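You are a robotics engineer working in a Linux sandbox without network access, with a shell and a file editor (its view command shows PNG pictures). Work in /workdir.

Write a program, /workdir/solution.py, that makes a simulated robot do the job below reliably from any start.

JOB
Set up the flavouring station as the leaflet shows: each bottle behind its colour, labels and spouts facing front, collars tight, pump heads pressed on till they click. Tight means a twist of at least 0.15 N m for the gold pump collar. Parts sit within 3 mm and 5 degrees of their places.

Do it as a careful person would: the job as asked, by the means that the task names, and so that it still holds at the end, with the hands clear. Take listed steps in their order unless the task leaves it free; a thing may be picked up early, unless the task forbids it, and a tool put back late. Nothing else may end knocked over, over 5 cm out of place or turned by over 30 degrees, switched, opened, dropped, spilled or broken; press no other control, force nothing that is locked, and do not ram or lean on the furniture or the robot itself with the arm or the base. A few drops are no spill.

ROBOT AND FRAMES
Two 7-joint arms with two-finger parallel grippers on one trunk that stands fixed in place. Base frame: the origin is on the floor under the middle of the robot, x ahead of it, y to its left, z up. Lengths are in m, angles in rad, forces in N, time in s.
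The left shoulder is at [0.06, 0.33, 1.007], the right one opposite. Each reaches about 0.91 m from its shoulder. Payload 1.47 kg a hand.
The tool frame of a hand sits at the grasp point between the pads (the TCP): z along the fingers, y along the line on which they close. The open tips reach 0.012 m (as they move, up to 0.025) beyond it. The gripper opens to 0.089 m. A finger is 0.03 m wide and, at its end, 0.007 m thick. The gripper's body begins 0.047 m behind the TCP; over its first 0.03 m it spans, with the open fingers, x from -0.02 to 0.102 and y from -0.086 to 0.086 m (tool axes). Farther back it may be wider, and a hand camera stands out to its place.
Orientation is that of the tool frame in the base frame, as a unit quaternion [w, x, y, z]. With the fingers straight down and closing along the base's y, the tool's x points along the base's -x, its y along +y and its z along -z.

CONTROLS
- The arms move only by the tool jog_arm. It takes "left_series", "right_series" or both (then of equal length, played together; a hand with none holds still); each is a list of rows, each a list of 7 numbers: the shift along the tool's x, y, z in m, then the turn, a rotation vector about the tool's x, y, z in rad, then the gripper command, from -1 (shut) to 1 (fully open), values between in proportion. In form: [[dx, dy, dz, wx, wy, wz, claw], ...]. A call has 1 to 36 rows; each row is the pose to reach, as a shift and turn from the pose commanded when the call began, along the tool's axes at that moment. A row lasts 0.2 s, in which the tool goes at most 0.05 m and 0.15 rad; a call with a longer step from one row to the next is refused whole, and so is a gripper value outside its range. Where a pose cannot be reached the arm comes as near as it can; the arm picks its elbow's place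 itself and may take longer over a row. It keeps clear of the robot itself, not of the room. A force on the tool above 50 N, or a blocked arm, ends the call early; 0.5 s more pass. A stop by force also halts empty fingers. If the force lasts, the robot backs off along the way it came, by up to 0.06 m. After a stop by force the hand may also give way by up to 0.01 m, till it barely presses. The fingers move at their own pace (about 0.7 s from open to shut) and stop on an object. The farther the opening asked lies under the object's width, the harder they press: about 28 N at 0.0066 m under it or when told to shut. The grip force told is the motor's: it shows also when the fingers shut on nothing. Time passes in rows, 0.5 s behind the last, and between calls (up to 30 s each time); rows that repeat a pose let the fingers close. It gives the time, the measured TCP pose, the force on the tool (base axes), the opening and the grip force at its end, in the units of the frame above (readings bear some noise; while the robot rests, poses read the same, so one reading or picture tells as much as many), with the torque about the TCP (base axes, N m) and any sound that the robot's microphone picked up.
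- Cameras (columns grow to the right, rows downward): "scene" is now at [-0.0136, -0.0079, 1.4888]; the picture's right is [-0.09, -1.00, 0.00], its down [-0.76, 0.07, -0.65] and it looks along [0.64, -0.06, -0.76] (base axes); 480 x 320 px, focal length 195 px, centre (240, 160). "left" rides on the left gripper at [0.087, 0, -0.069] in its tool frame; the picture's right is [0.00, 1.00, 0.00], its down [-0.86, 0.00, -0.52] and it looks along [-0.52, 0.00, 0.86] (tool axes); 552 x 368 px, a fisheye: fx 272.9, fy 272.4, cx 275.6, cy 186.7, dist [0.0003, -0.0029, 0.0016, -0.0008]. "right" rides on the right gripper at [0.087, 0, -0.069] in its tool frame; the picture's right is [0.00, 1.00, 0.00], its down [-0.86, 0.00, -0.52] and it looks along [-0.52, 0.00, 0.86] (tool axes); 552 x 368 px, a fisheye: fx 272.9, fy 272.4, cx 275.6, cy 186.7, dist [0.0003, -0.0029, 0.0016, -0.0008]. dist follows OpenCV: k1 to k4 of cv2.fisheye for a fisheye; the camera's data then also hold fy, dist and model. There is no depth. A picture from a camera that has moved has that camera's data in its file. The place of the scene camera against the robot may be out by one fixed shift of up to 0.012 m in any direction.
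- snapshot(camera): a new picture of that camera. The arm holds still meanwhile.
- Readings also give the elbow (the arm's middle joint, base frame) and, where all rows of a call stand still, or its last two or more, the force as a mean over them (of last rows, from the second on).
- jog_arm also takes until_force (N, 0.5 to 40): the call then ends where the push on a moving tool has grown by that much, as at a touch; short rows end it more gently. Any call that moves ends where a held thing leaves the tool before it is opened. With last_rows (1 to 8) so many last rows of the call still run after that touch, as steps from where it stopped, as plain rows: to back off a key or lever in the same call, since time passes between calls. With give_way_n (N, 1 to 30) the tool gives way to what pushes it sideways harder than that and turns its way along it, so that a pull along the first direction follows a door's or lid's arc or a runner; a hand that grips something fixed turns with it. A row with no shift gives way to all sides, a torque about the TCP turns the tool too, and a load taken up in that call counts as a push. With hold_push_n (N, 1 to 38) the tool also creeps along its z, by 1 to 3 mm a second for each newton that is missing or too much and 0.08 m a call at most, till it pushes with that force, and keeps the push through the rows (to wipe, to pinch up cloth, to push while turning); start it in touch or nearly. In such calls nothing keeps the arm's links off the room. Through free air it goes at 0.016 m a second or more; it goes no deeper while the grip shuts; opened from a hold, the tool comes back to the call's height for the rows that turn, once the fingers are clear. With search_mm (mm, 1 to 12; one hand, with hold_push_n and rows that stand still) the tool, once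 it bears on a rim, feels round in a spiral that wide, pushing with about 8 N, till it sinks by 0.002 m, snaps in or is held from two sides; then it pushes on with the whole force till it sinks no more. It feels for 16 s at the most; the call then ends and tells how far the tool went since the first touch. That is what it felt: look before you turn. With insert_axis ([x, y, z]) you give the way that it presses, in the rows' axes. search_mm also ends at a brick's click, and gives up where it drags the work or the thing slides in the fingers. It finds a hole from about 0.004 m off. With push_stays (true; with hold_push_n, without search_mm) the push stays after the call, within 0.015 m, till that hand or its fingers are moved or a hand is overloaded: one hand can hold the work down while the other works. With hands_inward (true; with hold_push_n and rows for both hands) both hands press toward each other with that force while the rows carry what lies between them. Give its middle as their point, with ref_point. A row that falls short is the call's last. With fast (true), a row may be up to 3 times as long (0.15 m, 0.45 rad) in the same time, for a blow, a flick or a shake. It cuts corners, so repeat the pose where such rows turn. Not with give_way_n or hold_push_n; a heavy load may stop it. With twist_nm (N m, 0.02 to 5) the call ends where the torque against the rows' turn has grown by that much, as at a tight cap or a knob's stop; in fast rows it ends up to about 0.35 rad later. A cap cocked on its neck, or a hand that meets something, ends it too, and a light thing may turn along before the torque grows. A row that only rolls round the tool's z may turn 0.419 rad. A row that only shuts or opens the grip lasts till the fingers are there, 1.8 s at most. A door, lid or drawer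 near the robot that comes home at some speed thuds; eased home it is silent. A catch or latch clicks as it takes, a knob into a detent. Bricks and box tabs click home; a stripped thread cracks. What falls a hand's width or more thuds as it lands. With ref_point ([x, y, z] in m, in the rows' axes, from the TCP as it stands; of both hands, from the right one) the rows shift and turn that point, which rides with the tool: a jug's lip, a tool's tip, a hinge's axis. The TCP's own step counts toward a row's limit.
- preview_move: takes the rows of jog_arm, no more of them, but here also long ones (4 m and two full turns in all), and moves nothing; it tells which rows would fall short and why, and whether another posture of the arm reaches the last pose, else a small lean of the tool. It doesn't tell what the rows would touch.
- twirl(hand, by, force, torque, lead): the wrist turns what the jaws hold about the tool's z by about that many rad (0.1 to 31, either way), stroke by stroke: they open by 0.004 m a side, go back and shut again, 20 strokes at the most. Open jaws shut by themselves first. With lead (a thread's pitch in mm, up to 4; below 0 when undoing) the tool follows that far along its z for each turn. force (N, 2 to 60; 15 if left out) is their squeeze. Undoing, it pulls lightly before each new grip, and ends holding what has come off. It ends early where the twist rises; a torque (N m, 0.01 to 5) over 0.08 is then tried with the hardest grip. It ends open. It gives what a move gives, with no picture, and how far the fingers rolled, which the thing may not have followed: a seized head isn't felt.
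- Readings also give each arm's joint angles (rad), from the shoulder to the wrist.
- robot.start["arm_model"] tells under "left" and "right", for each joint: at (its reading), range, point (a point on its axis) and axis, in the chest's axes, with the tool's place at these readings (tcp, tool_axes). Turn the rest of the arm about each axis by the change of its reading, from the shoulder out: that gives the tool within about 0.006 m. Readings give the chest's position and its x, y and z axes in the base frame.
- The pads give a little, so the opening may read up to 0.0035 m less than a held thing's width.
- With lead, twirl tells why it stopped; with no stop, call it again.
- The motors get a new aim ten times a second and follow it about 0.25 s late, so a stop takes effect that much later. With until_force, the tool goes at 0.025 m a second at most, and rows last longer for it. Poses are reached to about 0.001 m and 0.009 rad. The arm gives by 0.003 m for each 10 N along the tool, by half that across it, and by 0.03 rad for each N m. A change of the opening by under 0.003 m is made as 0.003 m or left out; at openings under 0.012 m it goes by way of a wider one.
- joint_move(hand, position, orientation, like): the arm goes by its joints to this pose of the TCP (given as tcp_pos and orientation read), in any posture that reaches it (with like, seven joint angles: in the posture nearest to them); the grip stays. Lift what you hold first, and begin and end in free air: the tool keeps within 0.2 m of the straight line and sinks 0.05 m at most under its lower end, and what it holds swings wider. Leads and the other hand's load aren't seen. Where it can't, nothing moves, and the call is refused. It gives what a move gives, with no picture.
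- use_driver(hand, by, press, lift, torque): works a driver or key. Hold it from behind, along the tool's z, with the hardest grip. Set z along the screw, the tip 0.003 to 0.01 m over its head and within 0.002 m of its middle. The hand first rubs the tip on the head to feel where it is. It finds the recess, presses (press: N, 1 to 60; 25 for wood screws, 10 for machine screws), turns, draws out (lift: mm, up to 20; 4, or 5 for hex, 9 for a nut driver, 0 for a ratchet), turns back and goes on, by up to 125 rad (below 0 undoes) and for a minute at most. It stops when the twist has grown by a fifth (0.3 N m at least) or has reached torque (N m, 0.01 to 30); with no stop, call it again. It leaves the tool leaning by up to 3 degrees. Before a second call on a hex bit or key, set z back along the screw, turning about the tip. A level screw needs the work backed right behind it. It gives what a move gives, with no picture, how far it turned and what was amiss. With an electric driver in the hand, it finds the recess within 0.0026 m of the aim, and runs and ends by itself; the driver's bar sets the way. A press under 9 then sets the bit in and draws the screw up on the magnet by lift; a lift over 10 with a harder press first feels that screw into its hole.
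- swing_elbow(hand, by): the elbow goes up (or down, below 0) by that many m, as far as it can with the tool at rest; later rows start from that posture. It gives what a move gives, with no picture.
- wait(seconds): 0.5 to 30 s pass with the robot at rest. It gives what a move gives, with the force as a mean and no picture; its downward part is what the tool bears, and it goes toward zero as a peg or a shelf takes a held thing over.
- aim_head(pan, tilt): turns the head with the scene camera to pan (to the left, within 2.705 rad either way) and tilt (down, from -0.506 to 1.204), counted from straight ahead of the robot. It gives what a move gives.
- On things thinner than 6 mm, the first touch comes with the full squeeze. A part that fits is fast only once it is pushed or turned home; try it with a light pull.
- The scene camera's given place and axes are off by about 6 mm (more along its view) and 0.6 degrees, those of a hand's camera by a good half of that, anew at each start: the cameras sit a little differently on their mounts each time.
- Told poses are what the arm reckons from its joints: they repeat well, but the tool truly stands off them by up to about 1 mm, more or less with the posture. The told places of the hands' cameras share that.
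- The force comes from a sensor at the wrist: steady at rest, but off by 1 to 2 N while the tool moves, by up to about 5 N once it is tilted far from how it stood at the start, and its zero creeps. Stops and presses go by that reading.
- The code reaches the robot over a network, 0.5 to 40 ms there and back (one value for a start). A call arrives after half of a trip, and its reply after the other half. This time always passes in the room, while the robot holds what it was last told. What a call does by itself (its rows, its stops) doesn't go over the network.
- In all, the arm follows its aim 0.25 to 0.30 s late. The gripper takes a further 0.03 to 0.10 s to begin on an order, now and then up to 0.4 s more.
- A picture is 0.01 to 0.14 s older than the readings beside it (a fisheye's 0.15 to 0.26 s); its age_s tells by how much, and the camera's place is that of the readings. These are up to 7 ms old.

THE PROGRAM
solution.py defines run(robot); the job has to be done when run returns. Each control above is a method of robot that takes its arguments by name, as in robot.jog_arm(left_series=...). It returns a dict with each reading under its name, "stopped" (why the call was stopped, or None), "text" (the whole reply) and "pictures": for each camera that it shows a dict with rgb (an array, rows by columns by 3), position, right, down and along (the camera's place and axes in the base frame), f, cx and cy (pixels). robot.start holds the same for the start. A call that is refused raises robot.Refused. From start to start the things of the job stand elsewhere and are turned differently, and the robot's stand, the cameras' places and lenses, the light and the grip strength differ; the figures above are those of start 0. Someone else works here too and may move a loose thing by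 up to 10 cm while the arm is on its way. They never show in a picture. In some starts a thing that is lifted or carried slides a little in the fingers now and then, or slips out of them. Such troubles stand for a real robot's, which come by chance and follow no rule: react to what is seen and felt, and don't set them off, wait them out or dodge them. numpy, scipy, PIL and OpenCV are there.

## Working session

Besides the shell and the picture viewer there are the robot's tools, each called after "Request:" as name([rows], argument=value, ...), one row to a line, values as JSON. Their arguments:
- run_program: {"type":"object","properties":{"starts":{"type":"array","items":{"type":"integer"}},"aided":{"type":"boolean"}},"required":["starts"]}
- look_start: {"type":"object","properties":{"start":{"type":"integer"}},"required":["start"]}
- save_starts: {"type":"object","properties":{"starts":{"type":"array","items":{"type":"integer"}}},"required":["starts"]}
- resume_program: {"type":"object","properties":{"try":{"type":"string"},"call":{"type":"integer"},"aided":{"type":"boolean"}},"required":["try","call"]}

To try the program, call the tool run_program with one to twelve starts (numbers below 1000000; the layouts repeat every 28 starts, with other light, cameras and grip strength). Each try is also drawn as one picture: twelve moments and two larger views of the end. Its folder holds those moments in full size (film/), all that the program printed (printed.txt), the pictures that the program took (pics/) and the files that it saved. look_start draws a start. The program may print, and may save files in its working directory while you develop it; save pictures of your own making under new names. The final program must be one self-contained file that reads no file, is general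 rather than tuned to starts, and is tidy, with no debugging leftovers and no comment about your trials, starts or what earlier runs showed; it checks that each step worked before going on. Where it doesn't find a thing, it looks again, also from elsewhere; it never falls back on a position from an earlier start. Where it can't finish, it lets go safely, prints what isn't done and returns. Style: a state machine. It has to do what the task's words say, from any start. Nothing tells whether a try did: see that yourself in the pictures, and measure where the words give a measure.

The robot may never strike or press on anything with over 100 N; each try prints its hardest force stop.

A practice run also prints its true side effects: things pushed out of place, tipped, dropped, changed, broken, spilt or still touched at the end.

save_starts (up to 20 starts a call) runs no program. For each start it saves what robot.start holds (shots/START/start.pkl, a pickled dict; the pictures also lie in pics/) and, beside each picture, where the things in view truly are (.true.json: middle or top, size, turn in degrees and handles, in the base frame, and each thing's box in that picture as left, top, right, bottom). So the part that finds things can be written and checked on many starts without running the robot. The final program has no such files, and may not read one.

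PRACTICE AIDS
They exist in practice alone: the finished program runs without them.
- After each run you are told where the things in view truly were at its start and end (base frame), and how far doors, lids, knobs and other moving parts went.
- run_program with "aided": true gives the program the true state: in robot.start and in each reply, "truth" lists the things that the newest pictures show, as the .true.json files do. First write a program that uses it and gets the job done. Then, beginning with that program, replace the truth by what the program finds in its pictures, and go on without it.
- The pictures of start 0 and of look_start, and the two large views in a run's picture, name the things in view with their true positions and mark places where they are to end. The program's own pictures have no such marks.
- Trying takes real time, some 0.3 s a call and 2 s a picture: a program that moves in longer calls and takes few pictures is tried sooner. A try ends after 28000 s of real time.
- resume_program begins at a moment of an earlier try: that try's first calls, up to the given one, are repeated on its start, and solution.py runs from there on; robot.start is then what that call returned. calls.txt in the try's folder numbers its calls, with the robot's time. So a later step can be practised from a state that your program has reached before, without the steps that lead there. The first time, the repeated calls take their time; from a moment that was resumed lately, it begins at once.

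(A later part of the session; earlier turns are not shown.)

```bash
cd /workdir && ls && wc -l src/*.py && cat build.sh mk.sh && cat src/p6_job.py
```

```text
a1.py
a11.py
a12.py
a13.py
a14.py
a15.py
a16.py
a17.py
a18.py
a19.py
a2.py
a20.py
a21.py
a22.py
a3.py
a4.py
a5.py
a6.py
a7.py
a8.py
a9.py
an1.py
an2.py
an3.py
an4.py
an5.py
an6.py
build.sh
dev.py
dl.sh
drill.py
e1.py
e2.py
e3.py
e4.py
e5.py
exp1.py
exp2.py
hooks.py
lg.sh
lib0.py
lib1.py
log.txt
m2.py
mk.sh
mkd.sh
mock.py
pics
runs
s1.py
s10.py
s11.py
s12.py
s13.py
s14.py
s15.py
s16.py
s17.py
s18.py
s2.py
s3.py
s4.py
s5.py
s6.py
s7.py
s8.py
s9.py
shots
sol.py
solution.py
src
start0
t1.py
t10.py
t11.py
t12.py
t13.py
t14.py
t15.py
t16.py
t17.py
t18.py
t19.py
t2.py
t20.py
t21.py
t22.py
t23.py
t24.py
t25.py
t26.py
t3.py
t4.py
t5.py
t6.py
t7.py
t8.py
t9.py
t_order.py
tools.py
v
   171 src/p1_geometry.py
   135 src/p2_shapes.py
   375 src/p3_vision.py
   286 src/p4_arm.py
   248 src/p5_plan.py
   818 src/p6_job.py
  2033 total
#!/bin/sh
cd /workdir && cat src/p[0-9]*.py > ${1:-sol.py}
#!/bin/sh
cd /workdir && ./build.sh && cat sol.py hooks.py > solution.py && python3 -c "import solution"


# ---------------------------------------------------------------- the job

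TABLE_GUESS = 0.75
SETS = (PUMP, COLLAR, HEAD)
STEPS = [(PAN, None), (GRATE, None), *((BOTTLES[colour], colour) for colour in POCKETS),
         *((PUMP, colour) for colour in reversed(POCKETS)), *product((COLLAR, HEAD), POCKETS)]
ZONES = [(-110, 0), (-100, 300), (-100, -300)]    # these cover the table before and beside the stand
BENCH = (-140, 0)    # a free spot before the stand
LANES = {PUMP: -105, COLLAR: -140, HEAD: -140}    # x at which these are carried along before the stand
PROBES = [(0, 0), (-2.5, 0), (2.5, 0), (0, 2), (0, -2), (-5, 0), (5, 0), (-8, 0), (8, 0)]    # mm ahead and aside
SIDE_HOLD = 50       # mm above its place at which fingers that hold a pump by its body meet the bottle
SLIDE = 16 * MM      # how far a carried part may slide down in the fingers unnoticed
MOST_SETBACKS = 14
TIGHT = 0.24         # N m, well above the twist that is asked for
ASKEW = 3 * DEG      # a spout that points farther aside is turned


@dataclass(eq=False)
class Part:
    kind: Kind
    frame: np.ndarray
    mounted: bool = False     # a collar or head that sits on its bottle but is not finished yet
    turned: float = 0.0       # how far a collar has been screwed on
    touched: bool = False     # so it may no longer stand upright


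def title(step):
    kind, colour = step
    return f"{kind.name} on the {colour} bottle" if kind in SETS else kind.name


class Station:
    """The state machine. Each state is a method that gives the next state."""

    def __init__(self, robot):
        self.robot = robot
        self.arms = [Arm(robot, name) for name in ("left", "right")]
        self.stand = None        # the stand's pose, as last seen
        self.layout = None       # and as first seen
        self.loose = []          # parts that have been seen waiting
        self.done = []           # steps that are finished
        self.part = None         # the part being worked on
        self.in_hand = None      # its pose in the tool frame while it is held
        self.grip = None         # the tool's pose at the part as it takes it
        self.put = None          # and as it puts it in its place
        self.stroke = None       # the angle by which the hand turns a collar at a time
        self.target = None       # the pose in which the part is to be let go
        self.width = None        # between the pads as they hold the part (mm)
        self.opening = None      # of the fingers as they come and go (mm)
        self.home = None         # how far above its place it may be let go (mm)
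        self.refuge = None       # the tool's pose at which the part can be set down instead
        self.last = None         # where a part that is being sought was last
        self.setbacks = 0        # in this step
        self.balks = 0           # setbacks since a part was last lifted
        self.tried = []          # tool poses in which a strayed part has been taken in this step

    def run(self):
        state = self.find_stand
        while state:
            try:
                state = state()
            except (Trouble, self.robot.Refused) as trouble:
                print(f"{state.__name__}: {trouble}")
                self.setbacks += 1
                self.balks += 1
                state = self.recover
            if state and self.setbacks > MOST_SETBACKS:
                state = self.give_up

    # -- what is where

    @property
    def step(self):
        return next((step for step in STEPS if step not in self.done), None)

    def seat(self, step, fast=True):
        """A part's place; a collar or head that is not fast yet sits higher."""
        kind, colour = step
        sunk = {COLLAR: THREAD_LENGTH, HEAD: HEAD_TRAVEL}.get(kind, 0) * fast
        return self.stand @ pose((kind.seat[0] * MM, POCKETS.get(colour, 0) * MM, kind.seat[1] * MM - sunk))

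    def scene(self, *but):
        """The solids that are known, with their poses, but for the parts, steps and shapes given."""
        things = [(STAND, STAND, self.stand)]
        things += [(step, HOLLOW_PAN if step[0] is PAN else step[0].solids, self.seat(step)) for step in self.done]
        things += [(part, part.kind.solids, self.held if part is self.part and self.holding else part.frame)
                   for part in self.loose]
        return [(solids, frame) for thing, solids, frame in things if thing not in but]

    def round_bottle(self):
        """Points on what stands round the bottle that is being fitted."""
        return cloud(self.scene(self.part, *(step for step in self.done if step[1] == self.step[1])))

    @property
    def holding(self):
        return self.in_hand is not None

    @property
    def held(self):
        return self.arm.tool @ self.in_hand

    def missing(self, kind):
        """How many parts of a kind are still needed but not known."""
        return sum(step[0] is kind and step not in self.done for step in STEPS) - len(self.waiting(kind))

    def waiting(self, kind):
        return [part for part in self.loose if part.kind is kind]

    def rank(self, part):
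        """Orders parts of one kind: one that is on its bottle, one with room round it, one begun with, a near one."""
        free = not hemmed_in(part.kind, part.frame, cloud(self.scene(part)))
        return part.mounted, free, part.touched, -distance(part.frame, self.bench)

    def on_table(self, points):
        x, y, _ = carry(inverse(self.layout), points).T
        return (x > -0.25) & (x < 0.12) & (np.abs(y) < 0.56)

    def zone(self, place):
        return carry(self.layout, np.r_[place, 0] * MM)

    @property
    def bench(self):
        return self.stand @ pose(np.r_[BENCH, 0] * MM)

    def height(self):
        """How far the held part is above its place."""
        return self.held[2, 3] - self.target[2, 3]

    # -- getting about

    def travel(self, goal):
        """Takes the working hand, and what it holds, over everything to a pose."""
        arm = self.arm
        body = [(hand_shape(round(arm.opening, 3)), np.eye(4))]
        if self.holding:
            body.append((self.part.kind.solids, self.in_hand @ pose(-SLIDE * UP)))
            obstacles, floor = cloud(self.scene(self.part)), 0.02
        else:
            obstacles, floor = cloud(self.scene()), 0.16 if (PUMP, "blue") not in self.done else 0.06
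        if angle_between(arm.aim, goal) > (115 if max(tilt_of(arm.aim), tilt_of(goal)) < 60 * DEG else 30) * DEG:
            floor = 0.2    # room for the hand to swing round
        stops = route(arm.aim, goal, cloud(body), obstacles, self.stand[2, 3] + floor)
        arm.glide(*map(arm.drawn_in, stops), goal)

    def take_arm(self, arm):
        if arm is not self.arm:
            self.park()
        self.arm = arm

    def take_arm_for(self, point):
        self.take_arm(self.arms[0 if point[1] > 0 else 1])

    def park(self):
        if distance(self.arm.aim, self.arm.home) > 0.01:
            self.travel(self.arm.home)

    # -- looking

    def recognise(self, views, kind, frame, radius, others):
        """Settles an upright part near a pose; gives how sure that is, and the pose."""
        turns = np.arange(-4, 4.1, 1 if kind.corner else 2 if kind is HEAD else 4) * DEG if kind.yaws else [0]
        middle = np.multiply(kind.pinch, MM) * UP
        if kind is GRATE:
            frame = sweep(views, kind.afar, frame, radius, 2 * MM, turns, others)[1]
            frame = sweep(views, kind.solids, frame, 8 * MM, MM, turns, others)[1]
            spread = (3, 3, 5, 3, 8, 3)
            frame = fit(views, kind.solids, frame, spread, others, middle=middle)[1]
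            return max((fit(views, kind.solids, frame @ pose((0, bars * 8 * MM, 0)), spread, others, (2, 2, 2), middle)
                        for bars in range(-2, 3)), key=by_first)
        spread, best = (3, 3, 0.5, 0.1, 0.1, 4 if kind.yaws else 0.01), (0, frame)
        for yaw in sorted(range(-180, 180, 12), key=abs) if kind is HEAD else [0]:    # a spout may point anywhere
            guess = sweep(views, kind.solids, frame @ pose(axes=turn(z=yaw * DEG)), radius, 2 * MM, turns, others)[1]
            share, guess = fit(views, kind.solids, guess, spread, others, middle=middle)
            if share > best[0] + 0.1 * (abs(yaw) > 40):
                best = share, guess
            if share > 0.8:
                break
        return best

    def spot(self, view, kind, centre):
        """Notes the parts of a kind that a picture shows round a point."""
        centre = np.r_[centre[:2], self.stand[2, 3] + kind.rests * MM]
        yaws = ((-15, 15) if kind is GRATE else (0,)) if kind.yaws else ()
        taken = [self.seat(step) for step in self.done if step[0] is kind]
        found = [self.recognise([view], kind, frame, 4 * MM, [])
                 for frame in search(view, kind.afar or kind.solids, centre, 0.21, yaws, 7 if kind in SETS else 4)
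                 if self.on_table(frame[:3, 3]) and all(distance(frame, seat) > 0.045 for seat in taken)]
        for share, frame in sorted(found, key=by_first, reverse=True):
            new = all(distance(frame, part.frame) > 0.022 for part in self.waiting(kind))
            if share > 0.6 and new and self.missing(kind):
                self.loose.append(Part(kind, frame))

    def look_at(self, centre, away=0.34, shift=(0, 0, 0)):
        """A picture of a point from above, or from as far toward a shifted place as the arm and the room allow."""
        arm, obstacles = self.arm, cloud(self.scene())
        tools = (shifted(arm.facing(centre, away + more), np.multiply(shift, share * MM))
                 for more in (0, 0.03, 0.06, 0.1) for share in (1, 0.7, 0.4, 0))
        free = (tool for tool in tools if arm.slack(tool) > 10 * MM and room(tool, FULL_OPENING, obstacles) > 12 * MM)
        self.travel(next(free, arm.facing(centre, 0.34)))
        arm.fingers(FULL_OPENING)
        return arm.view()

    def survey(self, centre, kinds):
        """Looks round a point for the missing parts of some kinds, from two places if need be."""
        self.take_arm_for(centre)
        for shift in ((-120 * kinds[0].is_bottle, 0, 0), (-40, -110 * self.arm.side, 0)):
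            if any(map(self.missing, kinds)):
                view = self.look_at(centre, shift=shift)
                for kind in filter(self.missing, kinds):
                    self.spot(view, kind, centre)

    def review(self, part):
        """Looks whether a part's neighbours are still where they were, and for those that are not."""
        neighbours = [other for other in self.loose if other is not part and distance(other.frame, part.frame) < 0.15]
        if not neighbours:
            return
        centre = np.r_[part.frame[:2, 3], self.stand[2, 3]]
        self.take_arm_for(centre)
        view = self.look_at(centre, shift=(-120 * any(other.kind.is_bottle for other in neighbours), 0, 0))
        gone = [other for other in neighbours if in_sight(view, other.kind.solids, other.frame, self.scene(other))
                and self.recognise([view], other.kind, other.frame, 4 * MM, self.scene(other))[0] < 0.45]
        self.loose = [other for other in self.loose if other not in gone]
        for other in gone:
            self.survey(np.r_[other.frame[:2, 3], self.stand[2, 3]], [other.kind])

    def look_twice(self, kind, centre, away):
        """Two pictures of a point from different sides. A bottle's colour shows only at a slant."""
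        self.take_arm_for(centre)
        axes = turn(z=self.arm.chain.bearing(pose(centre))) * away / MM
        sides = ((-0.3, 0.5), (-0.3, -0.5)) if kind.is_bottle else ((-0.25, 0.25), (0, -0.25))
        return [self.look_at(centre, away, axes @ (forward, aside * self.arm.side, 0)) for forward, aside in sides]

    def suspects(self, kind, last):
        """Yields, look by look, the points at which a strayed part may lie."""
        seat, table, patch = self.seat(self.step, fast=False), self.stand[2, 3], kind.patch[2] * MM * UP
        if np.linalg.norm(last - seat[:3, 3]) < 0.06:
            yield [carry(seat, patch)]
        across = np.arange(-0.2, 0.2, 0.3 * kind.patch[1] * MM)
        for away, centre in product((0.32, 0.25), [np.r_[last[:2], table], *map(self.zone, ZONES)]):
            views, points = self.look_twice(kind, centre, away), []
            if kind.corner or kind.is_bottle:
                yaws, most = (range(-90, 90, 30), 2) if kind.corner else (range(-180, 180, 30), 6)
                frames = search(views[0], kind.afar or kind.solids, centre + 2 * MM * UP, 0.21, yaws, most)
                points += [carry(frame, patch) for frame in frames if likeness(views, kind, frame, self.scene()) > 0.35]
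            if not kind.corner:
                grid = centre + lattice(across, across, np.arange(0.008, 0.14, 0.6 * kind.patch[1] * MM))
                points += find_patches(views, kind, grid[self.on_table(grid)], self.scene(), 4)
            yield filter(self.on_table, points)

    def inspect(self, kind, point):
        """A close look from two sides at what lies at a point: how sure it is that this is a part, and its pose."""
        low, high = bounds(kind.solids, np.eye(4))
        views = self.look_twice(kind, point, 0.17 + 0.55 * (high - low).max())
        share, frame = find_pose(views, kind, point, self.scene(), self.stand[2, 3])
        return share * self.on_table(carry(frame, kind.patch[2] * MM * UP)), frame

    def search_stand(self, view, centre):
        spread = (8, 8, 15 if self.layout is None else 0.5, 0.1, 0.1, 4)
        found = [fit([view], STAND, frame, spread, reaches=(8, 5, 3, 2))
                 for frame in search(view, STAND, centre, 0.2, (0,), 3)]
        return max(found, key=by_first, default=(0, None))

    def see_stand(self, view):
        """How sure it is that the stand is about where it was, and its pose in a picture."""
        return fit([view], STAND, self.stand, (2, 2, 0.5, 0.02, 0.02, 1), self.scene(STAND))
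< truncated lines 383-615 >
...(self):
        """Presses lightly on the head; tells whether it sinks onto the pump's stem."""
        before = self.height()
        return self.arm.bear_down(3) or before - self.height() > 1.8 * MM

    def insert(self):
        """Lowers the part into its place; where it catches, lifts it a little and tries round about.
        A bottle that has got past the rim of its pocket is pushed on."""
        arm, kind = self.arm, self.part.kind
        clear, rim, along = (kind.mouth + 24) * MM, kind.mouth * MM, ahead(arm.aim)
        for forward, aside in PROBES:
            self.hover(shifted(self.target, (forward * along + aside * np.cross(UP, along)) * MM + clear * UP))
            if self.height() < 65 * MM or not arm.lower(self.height() - 55 * MM, 3.5, 3 * MM):
                arm.lower(self.height() + 6 * MM, 3.5, 1.5 * MM)
            rim = max(rim, self.height())
            rubs = kind.is_bottle and 5 * MM < self.height() < rim - 1.5 * MM
            if rubs and arm.lower(self.height() - 2 * MM, 12, 1.5 * MM):
                arm.ease()
            self.check_hold()
            clear = rim + 6 * MM if kind.is_bottle else self.height() + 6 * MM
            if self.height() < self.home * MM and (kind is not HEAD or self.takes_stem()):
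                self.part.mounted = kind in (COLLAR, HEAD)
                self.part.frame = self.target
                return {COLLAR: self.regrip, HEAD: self.press}.get(kind, self.release)
        raise Trouble(f"the {kind.name} catches {self.height() / MM:.0f} mm above its place")

    def regrip(self):
        """Lets the collar settle on the neck, to take it anew in the grip that suits turning."""
        self.let_go()
        return self.locate

    def twist(self, axis):
        """The torque on the hand about the upright through a point."""
        return (self.arm.torque + np.cross(self.arm.tool[:3, 3] - axis, self.arm.force))[2]

    def holds_twist(self, axis, idle):
        """Turns on by single degrees; tells whether the twist at rest rises to that of a tight collar."""
        for _ in range(8):
            self.arm.rest()
            if self.twist(axis) - idle > TIGHT:
                return True
            self.arm.play([pivot(axis, turn(z=-1 * DEG)) @ self.arm.aim])
        return False

    def tighten(self):
        """Screws the collar down stroke by stroke, the last turns slowly, till it is tight."""
        arm, collar = self.arm, self.part
        axis, most = collar.frame[:3, 3], collar.turned + 1.5 * THREAD_ANGLE

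        def turned(tool, angle):
            """A tool pose screwed along the thread; below zero is on."""
            return shifted(pivot(axis, turn(z=angle)) @ tool, THREAD_LENGTH * angle / THREAD_ANGLE * UP)

        def sweep_to(tool, angle, pace):
            return [turned(tool, part) for part in np.linspace(0, angle, int(abs(angle) / pace) + 2)[1:]]
        while collar.turned < most:
            sunk = THREAD_LENGTH * min(collar.turned / THREAD_ANGLE, 1)
            collar.frame = pose(np.r_[axis[:2], self.seat(self.step, fast=False)[2, 3] - sunk])
            start = collar.frame @ self.grip
            back = heading(start @ inverse(arm.aim))
            if back > 5 * DEG:
                arm.fingers(COLLAR.opening * MM)
                arm.play(sweep_to(arm.aim, back, 7 * DEG))
            arm.go(start, within=MM)
            arm.fingers(SHUT)
            self.check_hold()
            idle = self.twist(axis)
            pace = (6 if collar.turned + self.stroke < 0.93 * THREAD_ANGLE else 2) * DEG
            stop = arm.play(sweep_to(shifted(start, -0.8 * MM * UP), -self.stroke, pace), twist_nm=0.2)
            tight = stop and self.holds_twist(axis, idle)
            angle = heading(start @ inverse(arm.tool))
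            if tight and collar.turned + angle < 0.8 * THREAD_ANGLE:
                arm.play(sweep_to(arm.aim, angle, 6 * DEG), twist_nm=0.5)
                raise Trouble("the collar binds before it is down")
            collar.turned += angle
            if tight:
                return self.release
        raise Trouble("the collar does not get tight")

    def press(self):
        """Presses the head on with the fingers that hold it."""
        clicked = self.arm.bear_down(4)
        self.arm.ease()
        if clicked:
            return self.release
        self.let_go()
        return self.push

    def grip_on_pump(self, frame):
        """Chooses the arm for a head that sits on its pump; gives the tool's pose in the head's frame."""
        arm, grip, _ = choose_grip(self.arms, HEAD, frame, self.seat(self.step), self.round_bottle())
        self.take_arm(arm)
        return grip

    def push(self):
        """Presses on the top of a head with shut fingers, till it clicks or is found to be down."""
        seat = self.seat(self.step)
        axes, arm = (seat @ self.grip_on_pump(seat))[:3, :3], self.arm
        top = np.r_[self.target[:2, 3], seat[2, 3] + HEAD_HEIGHT]
        down = pose(top, axes) @ pose((14.5 * MM, 0, 2.1 * MM - finger_tip(SHUT)))
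        self.travel(shifted(down, 35 * MM * UP))
        arm.fingers(SHUT)
        arm.go(shifted(down, 22 * MM * UP), within=MM)
        if not arm.lower(28 * MM, 3.5, 1.5 * MM):
            self.part.mounted = False
            raise Trouble("the head is not on the pump")
        home = arm.bear_down(7) or arm.tool[2, 3] < down[2, 3] + 2 * MM
        arm.ease()
        arm.go(shifted(arm.aim, 30 * MM * UP))
        if not home:
            raise Trouble("the head does not click")
        return self.release

    def turn_spout(self):
        """Takes a head that has clicked and turns it on its stem till the spout faces front."""
        frame = self.part.frame
        self.setbacks += 1
        self.clasp(frame @ self.grip_on_pump(frame))
        self.arm.go(pivot(frame[:3, 3], turn(z=heading(self.stand) - heading(frame))) @ self.arm.aim)
        return self.release

    def let_go(self):
        arm = self.arm
        arm.fingers(max(self.opening * MM, arm.asked))
        self.in_hand = None
        arm.play(arm.path([shifted(arm.aim, 50 * MM * UP)], 0.02))

    def release(self):
        self.part.frame = self.seat(self.step)
        self.let_go()
        return {COLLAR: self.tick_off, HEAD: self.check_spout}.get(self.part.kind, self.verify)

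    def glance(self, frame, direction, aside):
        """A close picture of the part at a pose, from some degrees aside of a level direction."""
        self.travel(lookout(self.arm, self.part.kind, frame, turn(z=aside * DEG) @ direction))
        return self.arm.view()

    def verify(self):
        """Looks whether the part is in its place; in doubt, from other sides too."""
        kind, seat = self.part.kind, self.seat(self.step)
        others, direction = self.scene(self.part), ahead(self.arm.aim)
        for side in (0, 1, -1):
            if kind.corner:
                view = self.look_at(seat[:3, 3] - (0.09, 0, 0), 0.24, (0, 60 * side, 0))
                share, frame = fit([view], kind.solids, seat, (2, 2, 2, 0.5, 2, 1), others, (3, 2, 2))
            else:
                share, frame = self.recognise([self.glance(seat, direction, 20 * side)], kind, seat, 3 * MM, others)
            if share > 0.45 and distance(frame, seat) < 7 * MM and lean(frame) < 5 * DEG:
                return self.tick_off
        raise Trouble(f"the {kind.name} does not sit in its place")

    def check_spout(self):
        """Looks from three sides whether a head sits on its pump with its spout to the front."""
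        seat = self.seat(self.step)
        views = [self.glance(seat, seat[:3, 0], aside * self.arm.side) for aside in (-25, 0, 25)]
        share, frame = self.recognise(views, HEAD, seat, 3 * MM, self.scene(self.part))
        if share < 0.45:
            raise Trouble("the head does not sit in its place")
        self.part.frame = frame
        return self.turn_spout if angle_between(frame, seat) > ASKEW else self.tick_off

    def tick_off(self):
        self.loose.remove(self.part)
        self.done.append(self.step)
        self.part = self.last = None
        self.setbacks, self.balks, self.tried = 0, 0, []
        for arm in self.arms:
            arm.handicap = 0
        return self.choose

    # -- states that follow a setback

    def lay_down(self):
        """Lowers the held part at its refuge till it rests on something."""
        clear = (self.part.kind.lift[2] + 10) * MM + SLIDE
        self.travel(shifted(self.refuge, clear * UP))
        if self.arm.lower(clear + 6 * MM, 3.5, 2 * MM):
            self.arm.ease()
        self.part.frame = self.held

    def free_hand(self):
        """Sets down what is held, or notes where it was lost, and gets the fingers clear.
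        Tells whether the part was brought to its refuge."""
        arm, part, brought = self.arm, self.part, False
        if self.holding and not part.mounted:
            arm.rest()
            part.frame, brought = self.held, self.holds_well()
            if brought:
                arm.play(arm.path([shifted(arm.aim, (arm.tool[2, 3] - arm.aim[2, 3] + 15 * MM) * UP)], 0.01))
                self.lay_down()
                part.frame = self.refuge @ self.in_hand
            elif arm.opening > MM and arm.lower(foot(hand_shape(0), arm.tool) - self.stand[2, 3], 3.5, 2 * MM):
                arm.ease()
        if part:
            self.let_go()
        return brought

    def recover(self):
        """Takes up the step afresh, with a new look at the stand and for the part."""
        if self.layout is None:
            return self.find_stand
        self.arm.handicap += 10 * (self.setbacks > 2)
        brought = self.free_hand() and self.setbacks <= 2 and not self.tried
        part, self.part = self.part, None
        self.check_stand()
        if part is None:
            return self.choose if self.step is None or self.waiting(self.step[0]) else self.seek
        if part.mounted or brought:
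            return self.choose
        if part.touched:
            self.review(part)
        self.forget(part)
        if not part.touched and self.balks < 3:
            self.survey(np.r_[self.last[:2], self.stand[2, 3]], [part.kind])
        return self.seek if self.missing(part.kind) else self.choose

    def forget(self, part):
        self.loose.remove(part)
        self.last = part.frame[:3, 3]

    def seek(self):
        """Looks for a part that may lie in any way: first where it was last, then all over the table.
        The more has been looked at, the less sure it needs to be of the best find."""
        kind, inspected, best = self.step[0], [], (0, None)
        for looks, points in enumerate(self.suspects(kind, self.zone(kind.zone) if self.last is None else self.last)):
            bar = max(kind.found - 0.04 * looks, 0.45)
            for point in points:
                if best[0] < bar and all(np.linalg.norm(point - other) > 0.015 for other in inspected):
                    inspected.append(point)
                    best = max(best, self.inspect(kind, point), key=by_first)
            if best[0] >= bar:
                self.part = Part(kind, best[1], touched=True)
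                self.loose.append(self.part)
                return self.judge
        print(f"a {kind.name} is nowhere to be seen")
        return self.choose if self.waiting(kind) else self.give_up

    def judge(self):
        """Decides what to do with a part that has been found again. One that balks too often is taken another way."""
        part, kind = self.part, self.part.kind
        seat, angle = self.seat(self.step, fast=False), skew(kind, part.frame)
        x, y, z = part.frame[:3, 3]
        on_bench = abs(y - self.zone(BENCH)[1]) < 0.12
        levels = self.stand[2, 3] + np.multiply([0] if on_bench else [4, kind.rests], MM)
        rest = min(levels, key=lambda level: abs(z - level))
        if lean(part.frame) > (8 if kind is PAN else 5) * DEG:
            return self.pick_up
        if distance(part.frame, seat) < 4 * MM and abs(angle - skew(kind, seat)) < 4 * DEG:
            part.frame = self.target = seat
            part.mounted = kind in (COLLAR, HEAD)
            return self.choose if part.mounted else self.tick_off
        if abs(z - rest) < 4 * MM and abs(angle) < 30 * DEG and self.balks % 4 < 3 and (on_bench or kind is not PAN):
            part.frame = pose((x, y, rest), turn(z=angle))
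            return self.choose
        return self.pick_up

    def clasp(self, take):
        """Feels its way down to a tool pose and shuts the fingers, which get longer as they do so."""
        arm, part = self.arm, self.part
        clear = bounds(part.kind.solids, part.frame)[1][2] - foot(finger_shape(self.width * MM), take) + 10 * MM
        growth = (finger_tip(self.width * MM) - finger_tip(self.opening * MM)) * np.cos(tilt_of(take))
        self.travel(shifted(take, (clear + 20 * MM) * UP))
        arm.fingers(self.opening * MM)
        arm.go(shifted(take, clear * UP), within=MM)
        rise = 0
        if arm.lower(clear - 6 * MM, 5, 3 * MM) or arm.lower(growth + 8 * MM, 5, MM):
            arm.ease()
            rise = arm.tool[2, 3] + growth - take[2, 3]
        if rise > min(0.4 * self.width + 6, 20) * MM:
            raise Trouble(f"the fingers met something on the way to the {part.kind.name}")
        arm.go(shifted(take, rise * UP), pace=0.01)
        arm.fingers(SHUT)
        self.check_hold()

    def pick_up(self):
        """Takes a part as it lies and sets it down in a better way. A pump goes straight to its bottle."""
        part, kind, seat = self.part, self.part.kind, self.seat(self.step)
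        self.setbacks += 1
        arm, take, land, self.width, settled = choose_regrasp(
            self.arms, kind, part.frame, self.bench[:3, 3], seat, cloud(self.scene(part)), self.tried)
        self.tried.append(take)
        self.opening = self.width + CLASP_PLAY
        self.take_arm(arm)
        self.clasp(take)
        self.in_hand = inverse(arm.tool) @ settled
        direct = kind is PUMP and lean(land @ self.in_hand) < 45 * DEG
        if direct:
            self.in_hand = self.in_hand @ pose(axes=turn(z=heading(seat) - heading(land @ self.in_hand)))
            self.home = SIDE_HOLD
        self.refuge = take if direct else land
        self.lift(kind.lift[2] * UP)
        if direct:
            return self.bring
        self.lay_down()
        self.let_go()
        self.forget(part)
        self.part = None
        return self.seek

    def give_up(self):
        for step in STEPS:
            if step not in self.done:
                print(f"not done: {title(step)}")
        try:
            self.free_hand()
            if self.layout is not None:
                self.park()
        except (Trouble, self.robot.Refused) as trouble:
            print(f"the hand is not clear: {trouble}")
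        return None

    def finish(self):
        self.park()
        return None


def run(robot):
    Station(robot).run()
```

```bash
cd /workdir && cat src/p3_vision.py
```

```text
# ---------------------------------------------------------------- seeing

def ribs(grey):
    """High where fine stripes cover an area, low at single edges."""
    ripple = cv2.GaussianBlur(np.abs(grey - cv2.GaussianBlur(grey, (0, 0), 2)), (0, 0), 1.5)
    return cv2.medianBlur((150 * np.tanh(ripple / 10)).astype(np.uint8), 25).astype(np.float32)


LOOKS = {
    "black": lambda r, g, b: -(r + g + b) / 3,
    "pit": lambda r, g, b: -(r + g + b) / 1.5,
    "white": lambda r, g, b: (r + g + b) / 3,
    "wood": lambda r, g, b: r - b,
    "gold": lambda r, g, b: np.minimum(r, 1.4 * g) - b,
    "orange": lambda r, g, b: 3 * np.minimum(r - g, g - b),
    "green": lambda r, g, b: g - np.maximum(r, b) + (g - r) / 2,
    "red": lambda r, g, b: r - g - np.abs(g - b),
    "blue": lambda r, g, b: b - np.maximum(r, g) + (b - r) / 2,
    "ribbed": lambda r, g, b: ribs(g),
    "shiny": lambda r, g, b: 0 * r,
    None: lambda r, g, b: 0 * r,
}
LOOK = {look: index for index, look in enumerate(LOOKS)}


def camera_pose(picture):
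    axes = np.array([picture[key] for key in ("right", "down", "along")]).T
    return pose(picture["position"], Rotation.from_matrix(axes).as_matrix())


class View:
    """One picture of a hand camera, with a map for each look that is high where that look is."""

    def __init__(self, picture, told_mount, mount, opening):
        self.tool = camera_pose(picture) @ inverse(told_mount)
        self.camera = self.tool @ mount
        self.opening = opening
        self.focal = np.array([picture["f"], picture["fy"]])
        self.centre = np.array([picture["cx"], picture["cy"]]) - 0.5
        self.bend = np.r_[picture["dist"][::-1], 1]
        self.rgb = picture["rgb"]
        self.size = np.array(self.rgb.shape[1::-1])
        rgb = cv2.GaussianBlur(self.rgb.astype(np.float32), (0, 0), 0.6)
        few = rgb[::4, ::4].reshape(-1, 3)
        grey = few[(few.min(1) > 0.7 * few.max(1)) & (few.min(1) > 50) & (few.max(1) < 250)]
        if len(grey) > 100:
            rgb /= np.median(grey / grey.mean(1, keepdims=True), axis=0)
        self.maps = np.array([look(*cv2.split(rgb)) for look in LOOKS.values()])
        self.free = self.free_area(finger_shape(opening), inverse(mount))

    def free_area(self, solids, frame):
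        """The pixels inside the lens's circle that the hand does not cover."""
        covered = np.ones(self.rgb.shape[:2], np.uint8)
        cv2.circle(covered, tuple(map(int, self.centre)), int(0.98 * self.focal[0]), 0, -1)
        covered[:2] = covered[int(0.89 * self.size[1]):] = covered[:, :2] = covered[:, -2:] = 1
        for solid in solids:
            pixels = self.pixels(carry(frame, solid.points)).round().astype(np.int32)
            cv2.fillConvexPoly(covered, cv2.convexHull(pixels), 1)
        return cv2.dilate(covered, np.ones((5, 5))) == 0

    def with_fingers(self):
        other = copy(self)
        other.free = self.free_area([], None)
        return other

    def relative(self, scene):
        """A list of solids and their poses in the camera's frame."""
        return [(solids, inverse(self.camera) @ frame) for solids, frame in scene]

    def pixels(self, points):
        """Where points of the camera's frame lie in the picture."""
        across = np.hypot(points[..., 0], points[..., 1]) + 1e-9
        angle = np.arctan2(across, points[..., 2])
        scale = angle * np.polyval(self.bend, angle ** 2) / across
        return self.centre + self.focal * points[..., :2] * scale[..., None]

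    def rays(self, pixels):
        flat = (pixels - self.centre) / self.focal
        bent = np.linalg.norm(flat, axis=-1, keepdims=True) + 1e-9
        angle = bent / np.polyval(self.bend, bent ** 2)
        return np.concatenate([flat / bent * np.sin(angle), np.cos(angle)], axis=-1)

    def shows(self, pixels):
        nearest = np.clip(pixels + 0.5, 0, self.size - 1).astype(int)
        return self.free[nearest[..., 1], nearest[..., 0]]

    def sample(self, looks, pixels):
        pixels = np.clip(pixels, 0, self.size - 1.001)
        corner = pixels.astype(int)
        (u, v), (a, b) = np.moveaxis(corner, -1, 0), np.moveaxis(pixels - corner, -1, 0)
        return ((1 - b) * ((1 - a) * self.maps[looks, v, u] + a * self.maps[looks, v, u + 1])
                + b * ((1 - a) * self.maps[looks, v + 1, u] + a * self.maps[looks, v + 1, u + 1]))

    def light(self, pixels):
        return self.sample(LOOK["white"], pixels) + 20


def cast(scene, rays):
    """Depth and look of what each ray meets first. The scene lists (solids, pose in the camera's frame)."""
    depths, looks = np.full(len(rays), np.inf), np.full(len(rays), LOOK[None])
    for solids, frame in scene:
        eye, local = inverse(frame)[:3, 3], rays @ frame[:3, :3]
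        for solid in solids:
            depth = solid.entry(eye, local)
            looks[depth < depths] = LOOK[solid.look]
            depths = np.minimum(depth, depths)
    return depths, looks


def thinned(keep, most):
    chosen = np.flatnonzero(keep)
    return chosen[np.linspace(0, len(chosen) - 1, min(len(chosen), most)).astype(int)]


class Outline:
    """Marks along those edges of a thing at which the picture should change from one look to another."""

    def __init__(self, view, solids, frame, others=(), most=400):
        eye = inverse(frame)[:3, 3]
        points, tangents, normals_a, normals_b = np.concatenate([solid.marks for solid in solids], axis=1)
        front_a, front_b = (((eye - points) * normals).sum(1) > 0 for normals in (normals_a, normals_b))
        keep = (front_a != front_b) | (front_a & ((normals_a * normals_b).sum(1) < 0.8))
        keep = thinned(keep & view.shows(view.pixels(carry(frame, points))), 3 * most)
        points, tangents = points[keep], tangents[keep]
        pixels, normals, length = self.lines(view, frame, points, tangents)
        probes = view.rays(np.vstack([pixels + k * normals for k in (0, -0.4, 0.4, -2, 2)]))
        depths, looks = (values.reshape(5, -1) for values in cast([(solids, frame), *others], probes))
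        ranges = np.linalg.norm(carry(frame, points), axis=1)
        keep = (depths[0] > ranges - 0.7 * MM) & (length > 0.3 * view.focal[0] * MM / ranges)
        keep = thinned(keep & (looks[1] != looks[2]) & (looks[1:3] == looks[3:]).all(0), most)
        self.points, self.tangents = points[keep], tangents[keep]
        self.pixels, self.normals = pixels[keep], normals[keep]
        self.inner, self.outer = looks[1:3, keep]
        self.leeway = np.clip(0.7 * MM * view.focal[0] / ranges[keep], 1, 2)
        self.either_way = np.minimum(self.inner, self.outer) == LOOK["shiny"]
        self.inner[self.either_way] = LOOK["white"]
        crowding = np.exp(6 * ((self.normals @ self.normals.T) ** 2 - 1)).sum(1) ** -0.6
        self.weights = crowding / (crowding.sum() + 1e-9) * min(1, len(keep) / 15)

    @staticmethod
    def lines(view, frame, points, tangents):
        pixels = view.pixels(carry(frame, points))
        along = view.pixels(carry(frame, points + MM * tangents)) - pixels
        return pixels, unit(along) @ [[0, 1], [-1, 0]], np.linalg.norm(along, axis=1)

    def signal(self, view, pixels):
        """What should fall across each mark, from its inner side to its outer."""
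        return view.sample(self.inner, pixels) - view.sample(self.outer, pixels)

    def measure(self, view, reach):
        """Looks for each mark's edge within reach pixels; gives its offset along the normal and its clearness."""
        steps = np.arange(-reach - 1, reach + 1.01, 0.5)
        lines = self.pixels + steps[:, None, None] * self.normals
        aside = self.normals @ [[0, 1], [-1, 0]]
        profile = sum(self.signal(view, lines + k * aside) for k in (-1, 0, 1)) / 3
        fall = profile[:-2] - profile[2:]
        fall = np.where(self.either_way, np.abs(fall), fall)
        peak = (fall[1:-1] >= fall[:-2]) & (fall[1:-1] > fall[2:])
        best = (np.where(peak, fall[1:-1], 0) * np.exp(-0.5 * (steps[2:-2, None] / reach) ** 2)).argmax(0)
        marks = np.arange(len(best))
        before, at, after = (fall[best + k, marks] for k in range(3))
        offsets = steps[best + 2] + 0.25 * (after - before) / np.maximum(2 * at - before - after, 1e-6)
        clearness = np.clip(at / view.light(self.pixels) / 0.06 - 0.2, 0, 1) * peak[best, marks]
        return np.where(clearness > 0, offsets, 0), clearness

    def agreement(self, view, frame, shifts, width):
        """How well the picture bears the outline out (at most 1) for each shift of the frame."""
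        _, normals, _ = self.lines(view, frame, self.points, self.tangents)
        pixels = view.pixels(carry(frame, self.points) + shifts[:, None])
        fall = self.signal(view, pixels - width * normals) - self.signal(view, pixels + width * normals)
        fall = np.where(self.either_way, np.abs(fall), fall)
        shown = view.shows(pixels) * self.weights
        return (np.tanh(fall / view.light(pixels) / 0.2) * shown).sum(1) / np.maximum(shown.sum(1), 0.8)


def refine(sights, spread, reaches=(5, 3, 2, 2)):
    """Fits parameters so that modelled edges fall on the pictures' edges.

    Each sight is (view, solids, place, others): place(x) is the thing's pose in the camera's frame and others
    the scene round it. Spread is how far each parameter is expected to lie from zero.
    Gives the parameters and, for each sight, the share of marks that found their edge."""
    spread = np.array(spread, float)
    x = np.zeros(len(spread))
    for reach in reaches:
        outlines = [Outline(view, solids, place(x * spread), others) for view, solids, place, others in sights]
        found = [outline.measure(sight[0], reach) for outline, sight in zip(outlines, sights)]
        clear = np.concatenate([clearness for _, clearness in found])
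        trust = np.concatenate([np.full(len(c), min(1, 40 / max(len(c), 1)) / 0.3 ** 2) for _, c in found])

        def misses(x):
            return np.concatenate([
                ((view.pixels(carry(place(x * spread), marks.points)) - marks.pixels) * marks.normals).sum(1) - offsets
                for (view, _, place, _), marks, (offsets, _) in zip(sights, outlines, found)])
        start, miss = x, misses(x)
        slopes = np.array([(misses(x + 0.01 * step) - miss) / 0.01 for step in np.eye(len(x))]).T
        for scale in (reach, reach / 2, reach / 3, reach / 4, reach / 4):
            weights = trust * clear / (1 + ((miss + slopes @ (x - start)) / scale) ** 2) ** 2
            normal = slopes.T @ (weights[:, None] * slopes) + np.eye(len(x))
            x = np.linalg.solve(normal, slopes.T @ (weights * (slopes @ start - miss)))
    close = np.abs(misses(x)) < np.concatenate([o.leeway for o in outlines])
    hits = np.split(clear * close, np.cumsum([len(o.points) for o in outlines])[:-1])
    return x * spread, [h @ o.weights for h, o in zip(hits, outlines)]


def sweep(views, solids, frame, radius, step, turns=(0,), others=()):
    """Tries a thing at level shifts and turns round a pose; gives the agreement and the pose of the best."""
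    grid = np.arange(-radius, radius + step / 2, step)
    shifts = lattice(grid, grid, [0])
    frames = [pose(frame[:3, 3], turn(z=angle) @ frame[:3, :3]) for angle in turns]
    scores = np.zeros((len(frames), len(shifts)))
    for view in views:
        to_camera = inverse(view.camera)
        outline = Outline(view, solids, to_camera @ frame, view.relative(others), most=90)
        width = max(1.2, 0.7 * step * view.focal[0] / np.linalg.norm(frame[:3, 3] - view.camera[:3, 3]))
        if len(outline.points) >= 10:
            scores += [outline.agreement(view, to_camera @ f, shifts @ to_camera[:3, :3].T, width) for f in frames]
    if not scores.any():
        return 0.0, frame
    which, where = np.unravel_index(scores.argmax(), scores.shape)
    return scores[which, where] / len(views), shifted(frames[which], shifts[where])


def fit(views, solids, frame, spread, others=(), reaches=(4, 3, 2, 2), middle=(0, 0, 0)):
    """Settles a thing on the pictures' edges; gives the share of its edges found, and its pose.
    Spread is how far it may shift along and turn about its own axes (mm, degrees), at its middle."""
    def moved(x):
        return frame @ pose(x[:3]) @ pivot(middle, turn(*x[3:]))
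    sights = [(view, solids, lambda x, view=view: inverse(view.camera) @ moved(x), view.relative(others))
              for view in views]
    x, shares = refine(sights, np.multiply(spread, [MM] * 3 + [DEG] * 3), reaches)
    return np.mean(shares), moved(x)


def in_sight(view, solids, frame, others):
    """Whether a picture would show enough of a thing to judge by."""
    return len(Outline(view, solids, inverse(view.camera) @ frame, view.relative(others)).points) >= 14


def search(view, solids, centre, radius, yaws, most):
    """The likeliest poses of an upright thing whose foot is level with the centre and within the radius of it."""
    points = np.vstack([solid.points for solid in solids if solid.look])
    arm = np.linalg.norm(points[:, :2], axis=1).max()
    step, cell = (6 * MM, 48 * MM) if arm > 0.1 else (3 * MM, 30 * MM)
    turns = np.arange(-15 * DEG, 15.1 * DEG, min(1.3 * step / arm, 10 * DEG)) if yaws else [0]
    grid = np.arange(-radius, radius + cell, 2 * cell)
    spots = [centre + (x, y, 0) for x in grid for y in grid if np.hypot(x, y) < radius + cell]
    found = sorted((sweep([view], solids, pose(spot, turn(z=yaw * DEG)), cell, step, turns)
                    for spot in spots for yaw in yaws or [0]), key=lambda item: -item[0])
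    poses = []
    for score, frame in found:
        if score > 0.4 and all(distance(frame, other) > 15 * MM for other in poses):
            poses.append(frame)
    return poses[:most]


def patchiness(view, kind, points):
    """How clearly (at most 1) a picture shows a round patch of a kind's look and size at each point."""
    look, radius, _ = kind.patch
    local = carry(inverse(view.camera), points)
    pixels, sizes = view.pixels(local)[:, None], radius * MM * view.focal[0] / np.linalg.norm(local, axis=1)
    rings = sizes[:, None, None] * [turn(z=angle * DEG)[0, :2] for angle in range(0, 360, 30)]
    inner, outer = (view.sample(LOOK[look], pixels + share * rings) for share in (0.7, 1.5))
    return np.tanh((inner - outer) / view.light(pixels + 1.5 * rings) / 0.3).mean(1) * view.shows(pixels[:, 0])


def find_patches(views, kind, points, known, most):
    """The points at which all pictures show a patch of a kind that none of the known things accounts for."""
    scores = np.ones(len(points))
    for view in views:
        scores = np.minimum(scores, patchiness(view, kind, points))
        points, scores = points[scores > 0.3], scores[scores > 0.3]
    for view in views:
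        local = carry(inverse(view.camera), points)
        depths = cast(view.relative(known), unit(local))[0]
        alike = cast(view.relative([thing for thing in known if thing[0] is kind.solids]), unit(local))[0]
        scores[(depths < np.linalg.norm(local, axis=1)) | np.isfinite(alike)] = 0
    scores[gaps(known, points) < 6 * MM] = 0
    found = []
    while len(found) < most and scores.max(initial=0) > 0:
        found.append(points[scores.argmax()])
        scores[np.linalg.norm(points - found[-1], axis=1) < 2.5 * kind.patch[1] * MM] = 0
    return found


def tint(views, kind, frame, others):
    """How well (at most 1) the pictures show a bottle's colour where it belongs on the bottle, and only there."""
    look, across, due, shown = LOOK[kind.patch[0]], np.arange(-21, 22, 7), [], []
    for view in views:
        local = inverse(view.camera) @ frame
        rays = unit(carry(local, MM * lattice(across, across, np.arange(25, 110, 6))))
        (depths, looks), pixels = cast([(kind.solids, local)], rays), view.pixels(rays)
        open_to_view = view.shows(pixels) & (depths < cast(view.relative(others), rays)[0])
        due += list(looks[open_to_view] == look)
        shown += list((view.sample(look, pixels) / view.light(pixels))[open_to_view])
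    if sum(due) < 20:
        return 0.0
    coloured = np.greater(shown, max(0.17, 0.35 * np.median(np.compress(due, shown))))
    return (coloured & due).sum() / (coloured | due).sum()


def contrast(view, frame):
    """How much lighter than its top a pump's body is in a picture."""
    top, body = (view.light(view.pixels(carry(inverse(view.camera) @ frame, MM * lattice([0], [0], np.arange(*span)))))
                 for span in ((120, 138), (82, 110)))
    return np.percentile(body, 20) / np.median(top)


def likeness(views, kind, frame, others):
    """How well (at most 1) a part's surfaces look as they should."""
    if kind.is_bottle:
        return min(tint(views, kind, frame, others) / 0.85, 1)
    if kind is PUMP and lean(frame) > 25 * DEG:
        return np.clip(max(contrast(view, frame) for view in views) - 1.1, 0, 1)
    return 1


def attitudes(kind):
    """Turns that cover the ways in which a part can lie."""
    if kind.corner:
        return [turn(z=yaw * DEG) @ turn(x=roll * DEG) @ turn(y=pitch * DEG)
                for yaw in range(-90, 90, 3) for roll in (-5, 0, 5) for pitch in (-20, 0, 20)]
    return [turn(z=yaw) @ turn(y=slant * DEG) @ turn(z=spin * DEG)
            for slant in range(0, 109 if kind is PUMP else 181, 18)
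            for yaw in np.linspace(0, 2 * np.pi, 1 + int(20 * np.sin(slant * DEG)), endpoint=False)
            for spin in (range(0, 360, 18) if kind.yaws else [0])]


def oddness(frame):
    """A handicap for a part that neither stands nor lies flat."""
    return 0.08 * abs(np.sin(2 * lean(frame)))


def plausible(kind, frame, others, table):
    """Whether a part could rest in a pose: on something, and inside nothing but a hole that is meant for it."""
    points = cloud([(kind.solids, frame)])
    spaces, heights = gaps(others, points), points[:, 2] - table
    if kind.is_bottle and lean(frame) > 135 * DEG and heights.min() > 3 * MM:
        return False
    in_hole = heights < 21 * MM if kind.corner else (kind.is_bottle or kind is PUMP) and lean(frame) < 25 * DEG
    sunk = np.mean((spaces < -4 * MM) & np.logical_not(in_hole))
    return heights.min() > -5 * MM and min(heights.min(), spaces.min()) < 14 * MM and sunk < 0.1


def find_pose(views, kind, point, others, table):
    """How sure it is that a part lies with its patch near a point, in whatever way, and its pose."""
    middle, leeway = kind.patch[2] * MM * UP, max(0.45 * kind.patch[1], 6) * MM
    across, step = np.linspace(-leeway, leeway, 5), max(leeway, 8 * MM)
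    sight = np.mean([view.camera[:3, 3] for view in views], axis=0) - point
    aside, guesses = lattice(across, across, [0]), []
    for axes in attitudes(kind):
        frame, scores = pose(point - axes @ middle, axes), 0
        rises = np.arange(max(table + 2 * MM - foot(kind.solids, frame), -4 * step), 4.1 * step, step)[:6]
        if len(rises):
            shifts = np.vstack([aside + sight * rise / sight[2] for rise in rises])
            for view in views:
                to_camera = inverse(view.camera)
                outline = Outline(view, kind.afar or kind.detail or kind.solids, to_camera @ frame, most=50)
                scores += outline.agreement(view, to_camera @ frame, shifts @ to_camera[:3, :3].T, 3)
            guesses.append((scores.max() / len(views) - oddness(frame), shifted(frame, shifts[scores.argmax()])))
    spread = (4, 4, 4, 12, 12, 12 if kind.yaws else 0.01)
    found = [fit(views, kind.detail or kind.solids, frame, spread, others, (7, 5, 3, 2, 2), middle)
             for _, frame in sorted(guesses, key=by_first)[-50:]]
    return max(((share * likeness(views, kind, frame, others), frame) for share, frame in found
                if plausible(kind, frame, others, table)),
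               key=lambda item: item[0] - oddness(item[1]), default=(0, pose(point)))


def fit_fingers(views, mount):
    """The shift of a camera on its mount at which the pictures show the open fingers."""
    fingers, across = finger_shape(views[0].opening), np.arange(-9, 9.1, 1.5)
    shifts = MM * lattice(across, across, 2 * across)
    scores = sum(Outline(view, fingers, inverse(mount)).agreement(view, inverse(mount), shifts, 2.5) for view in views)
    return pose(-shifts[scores.argmax()])
```

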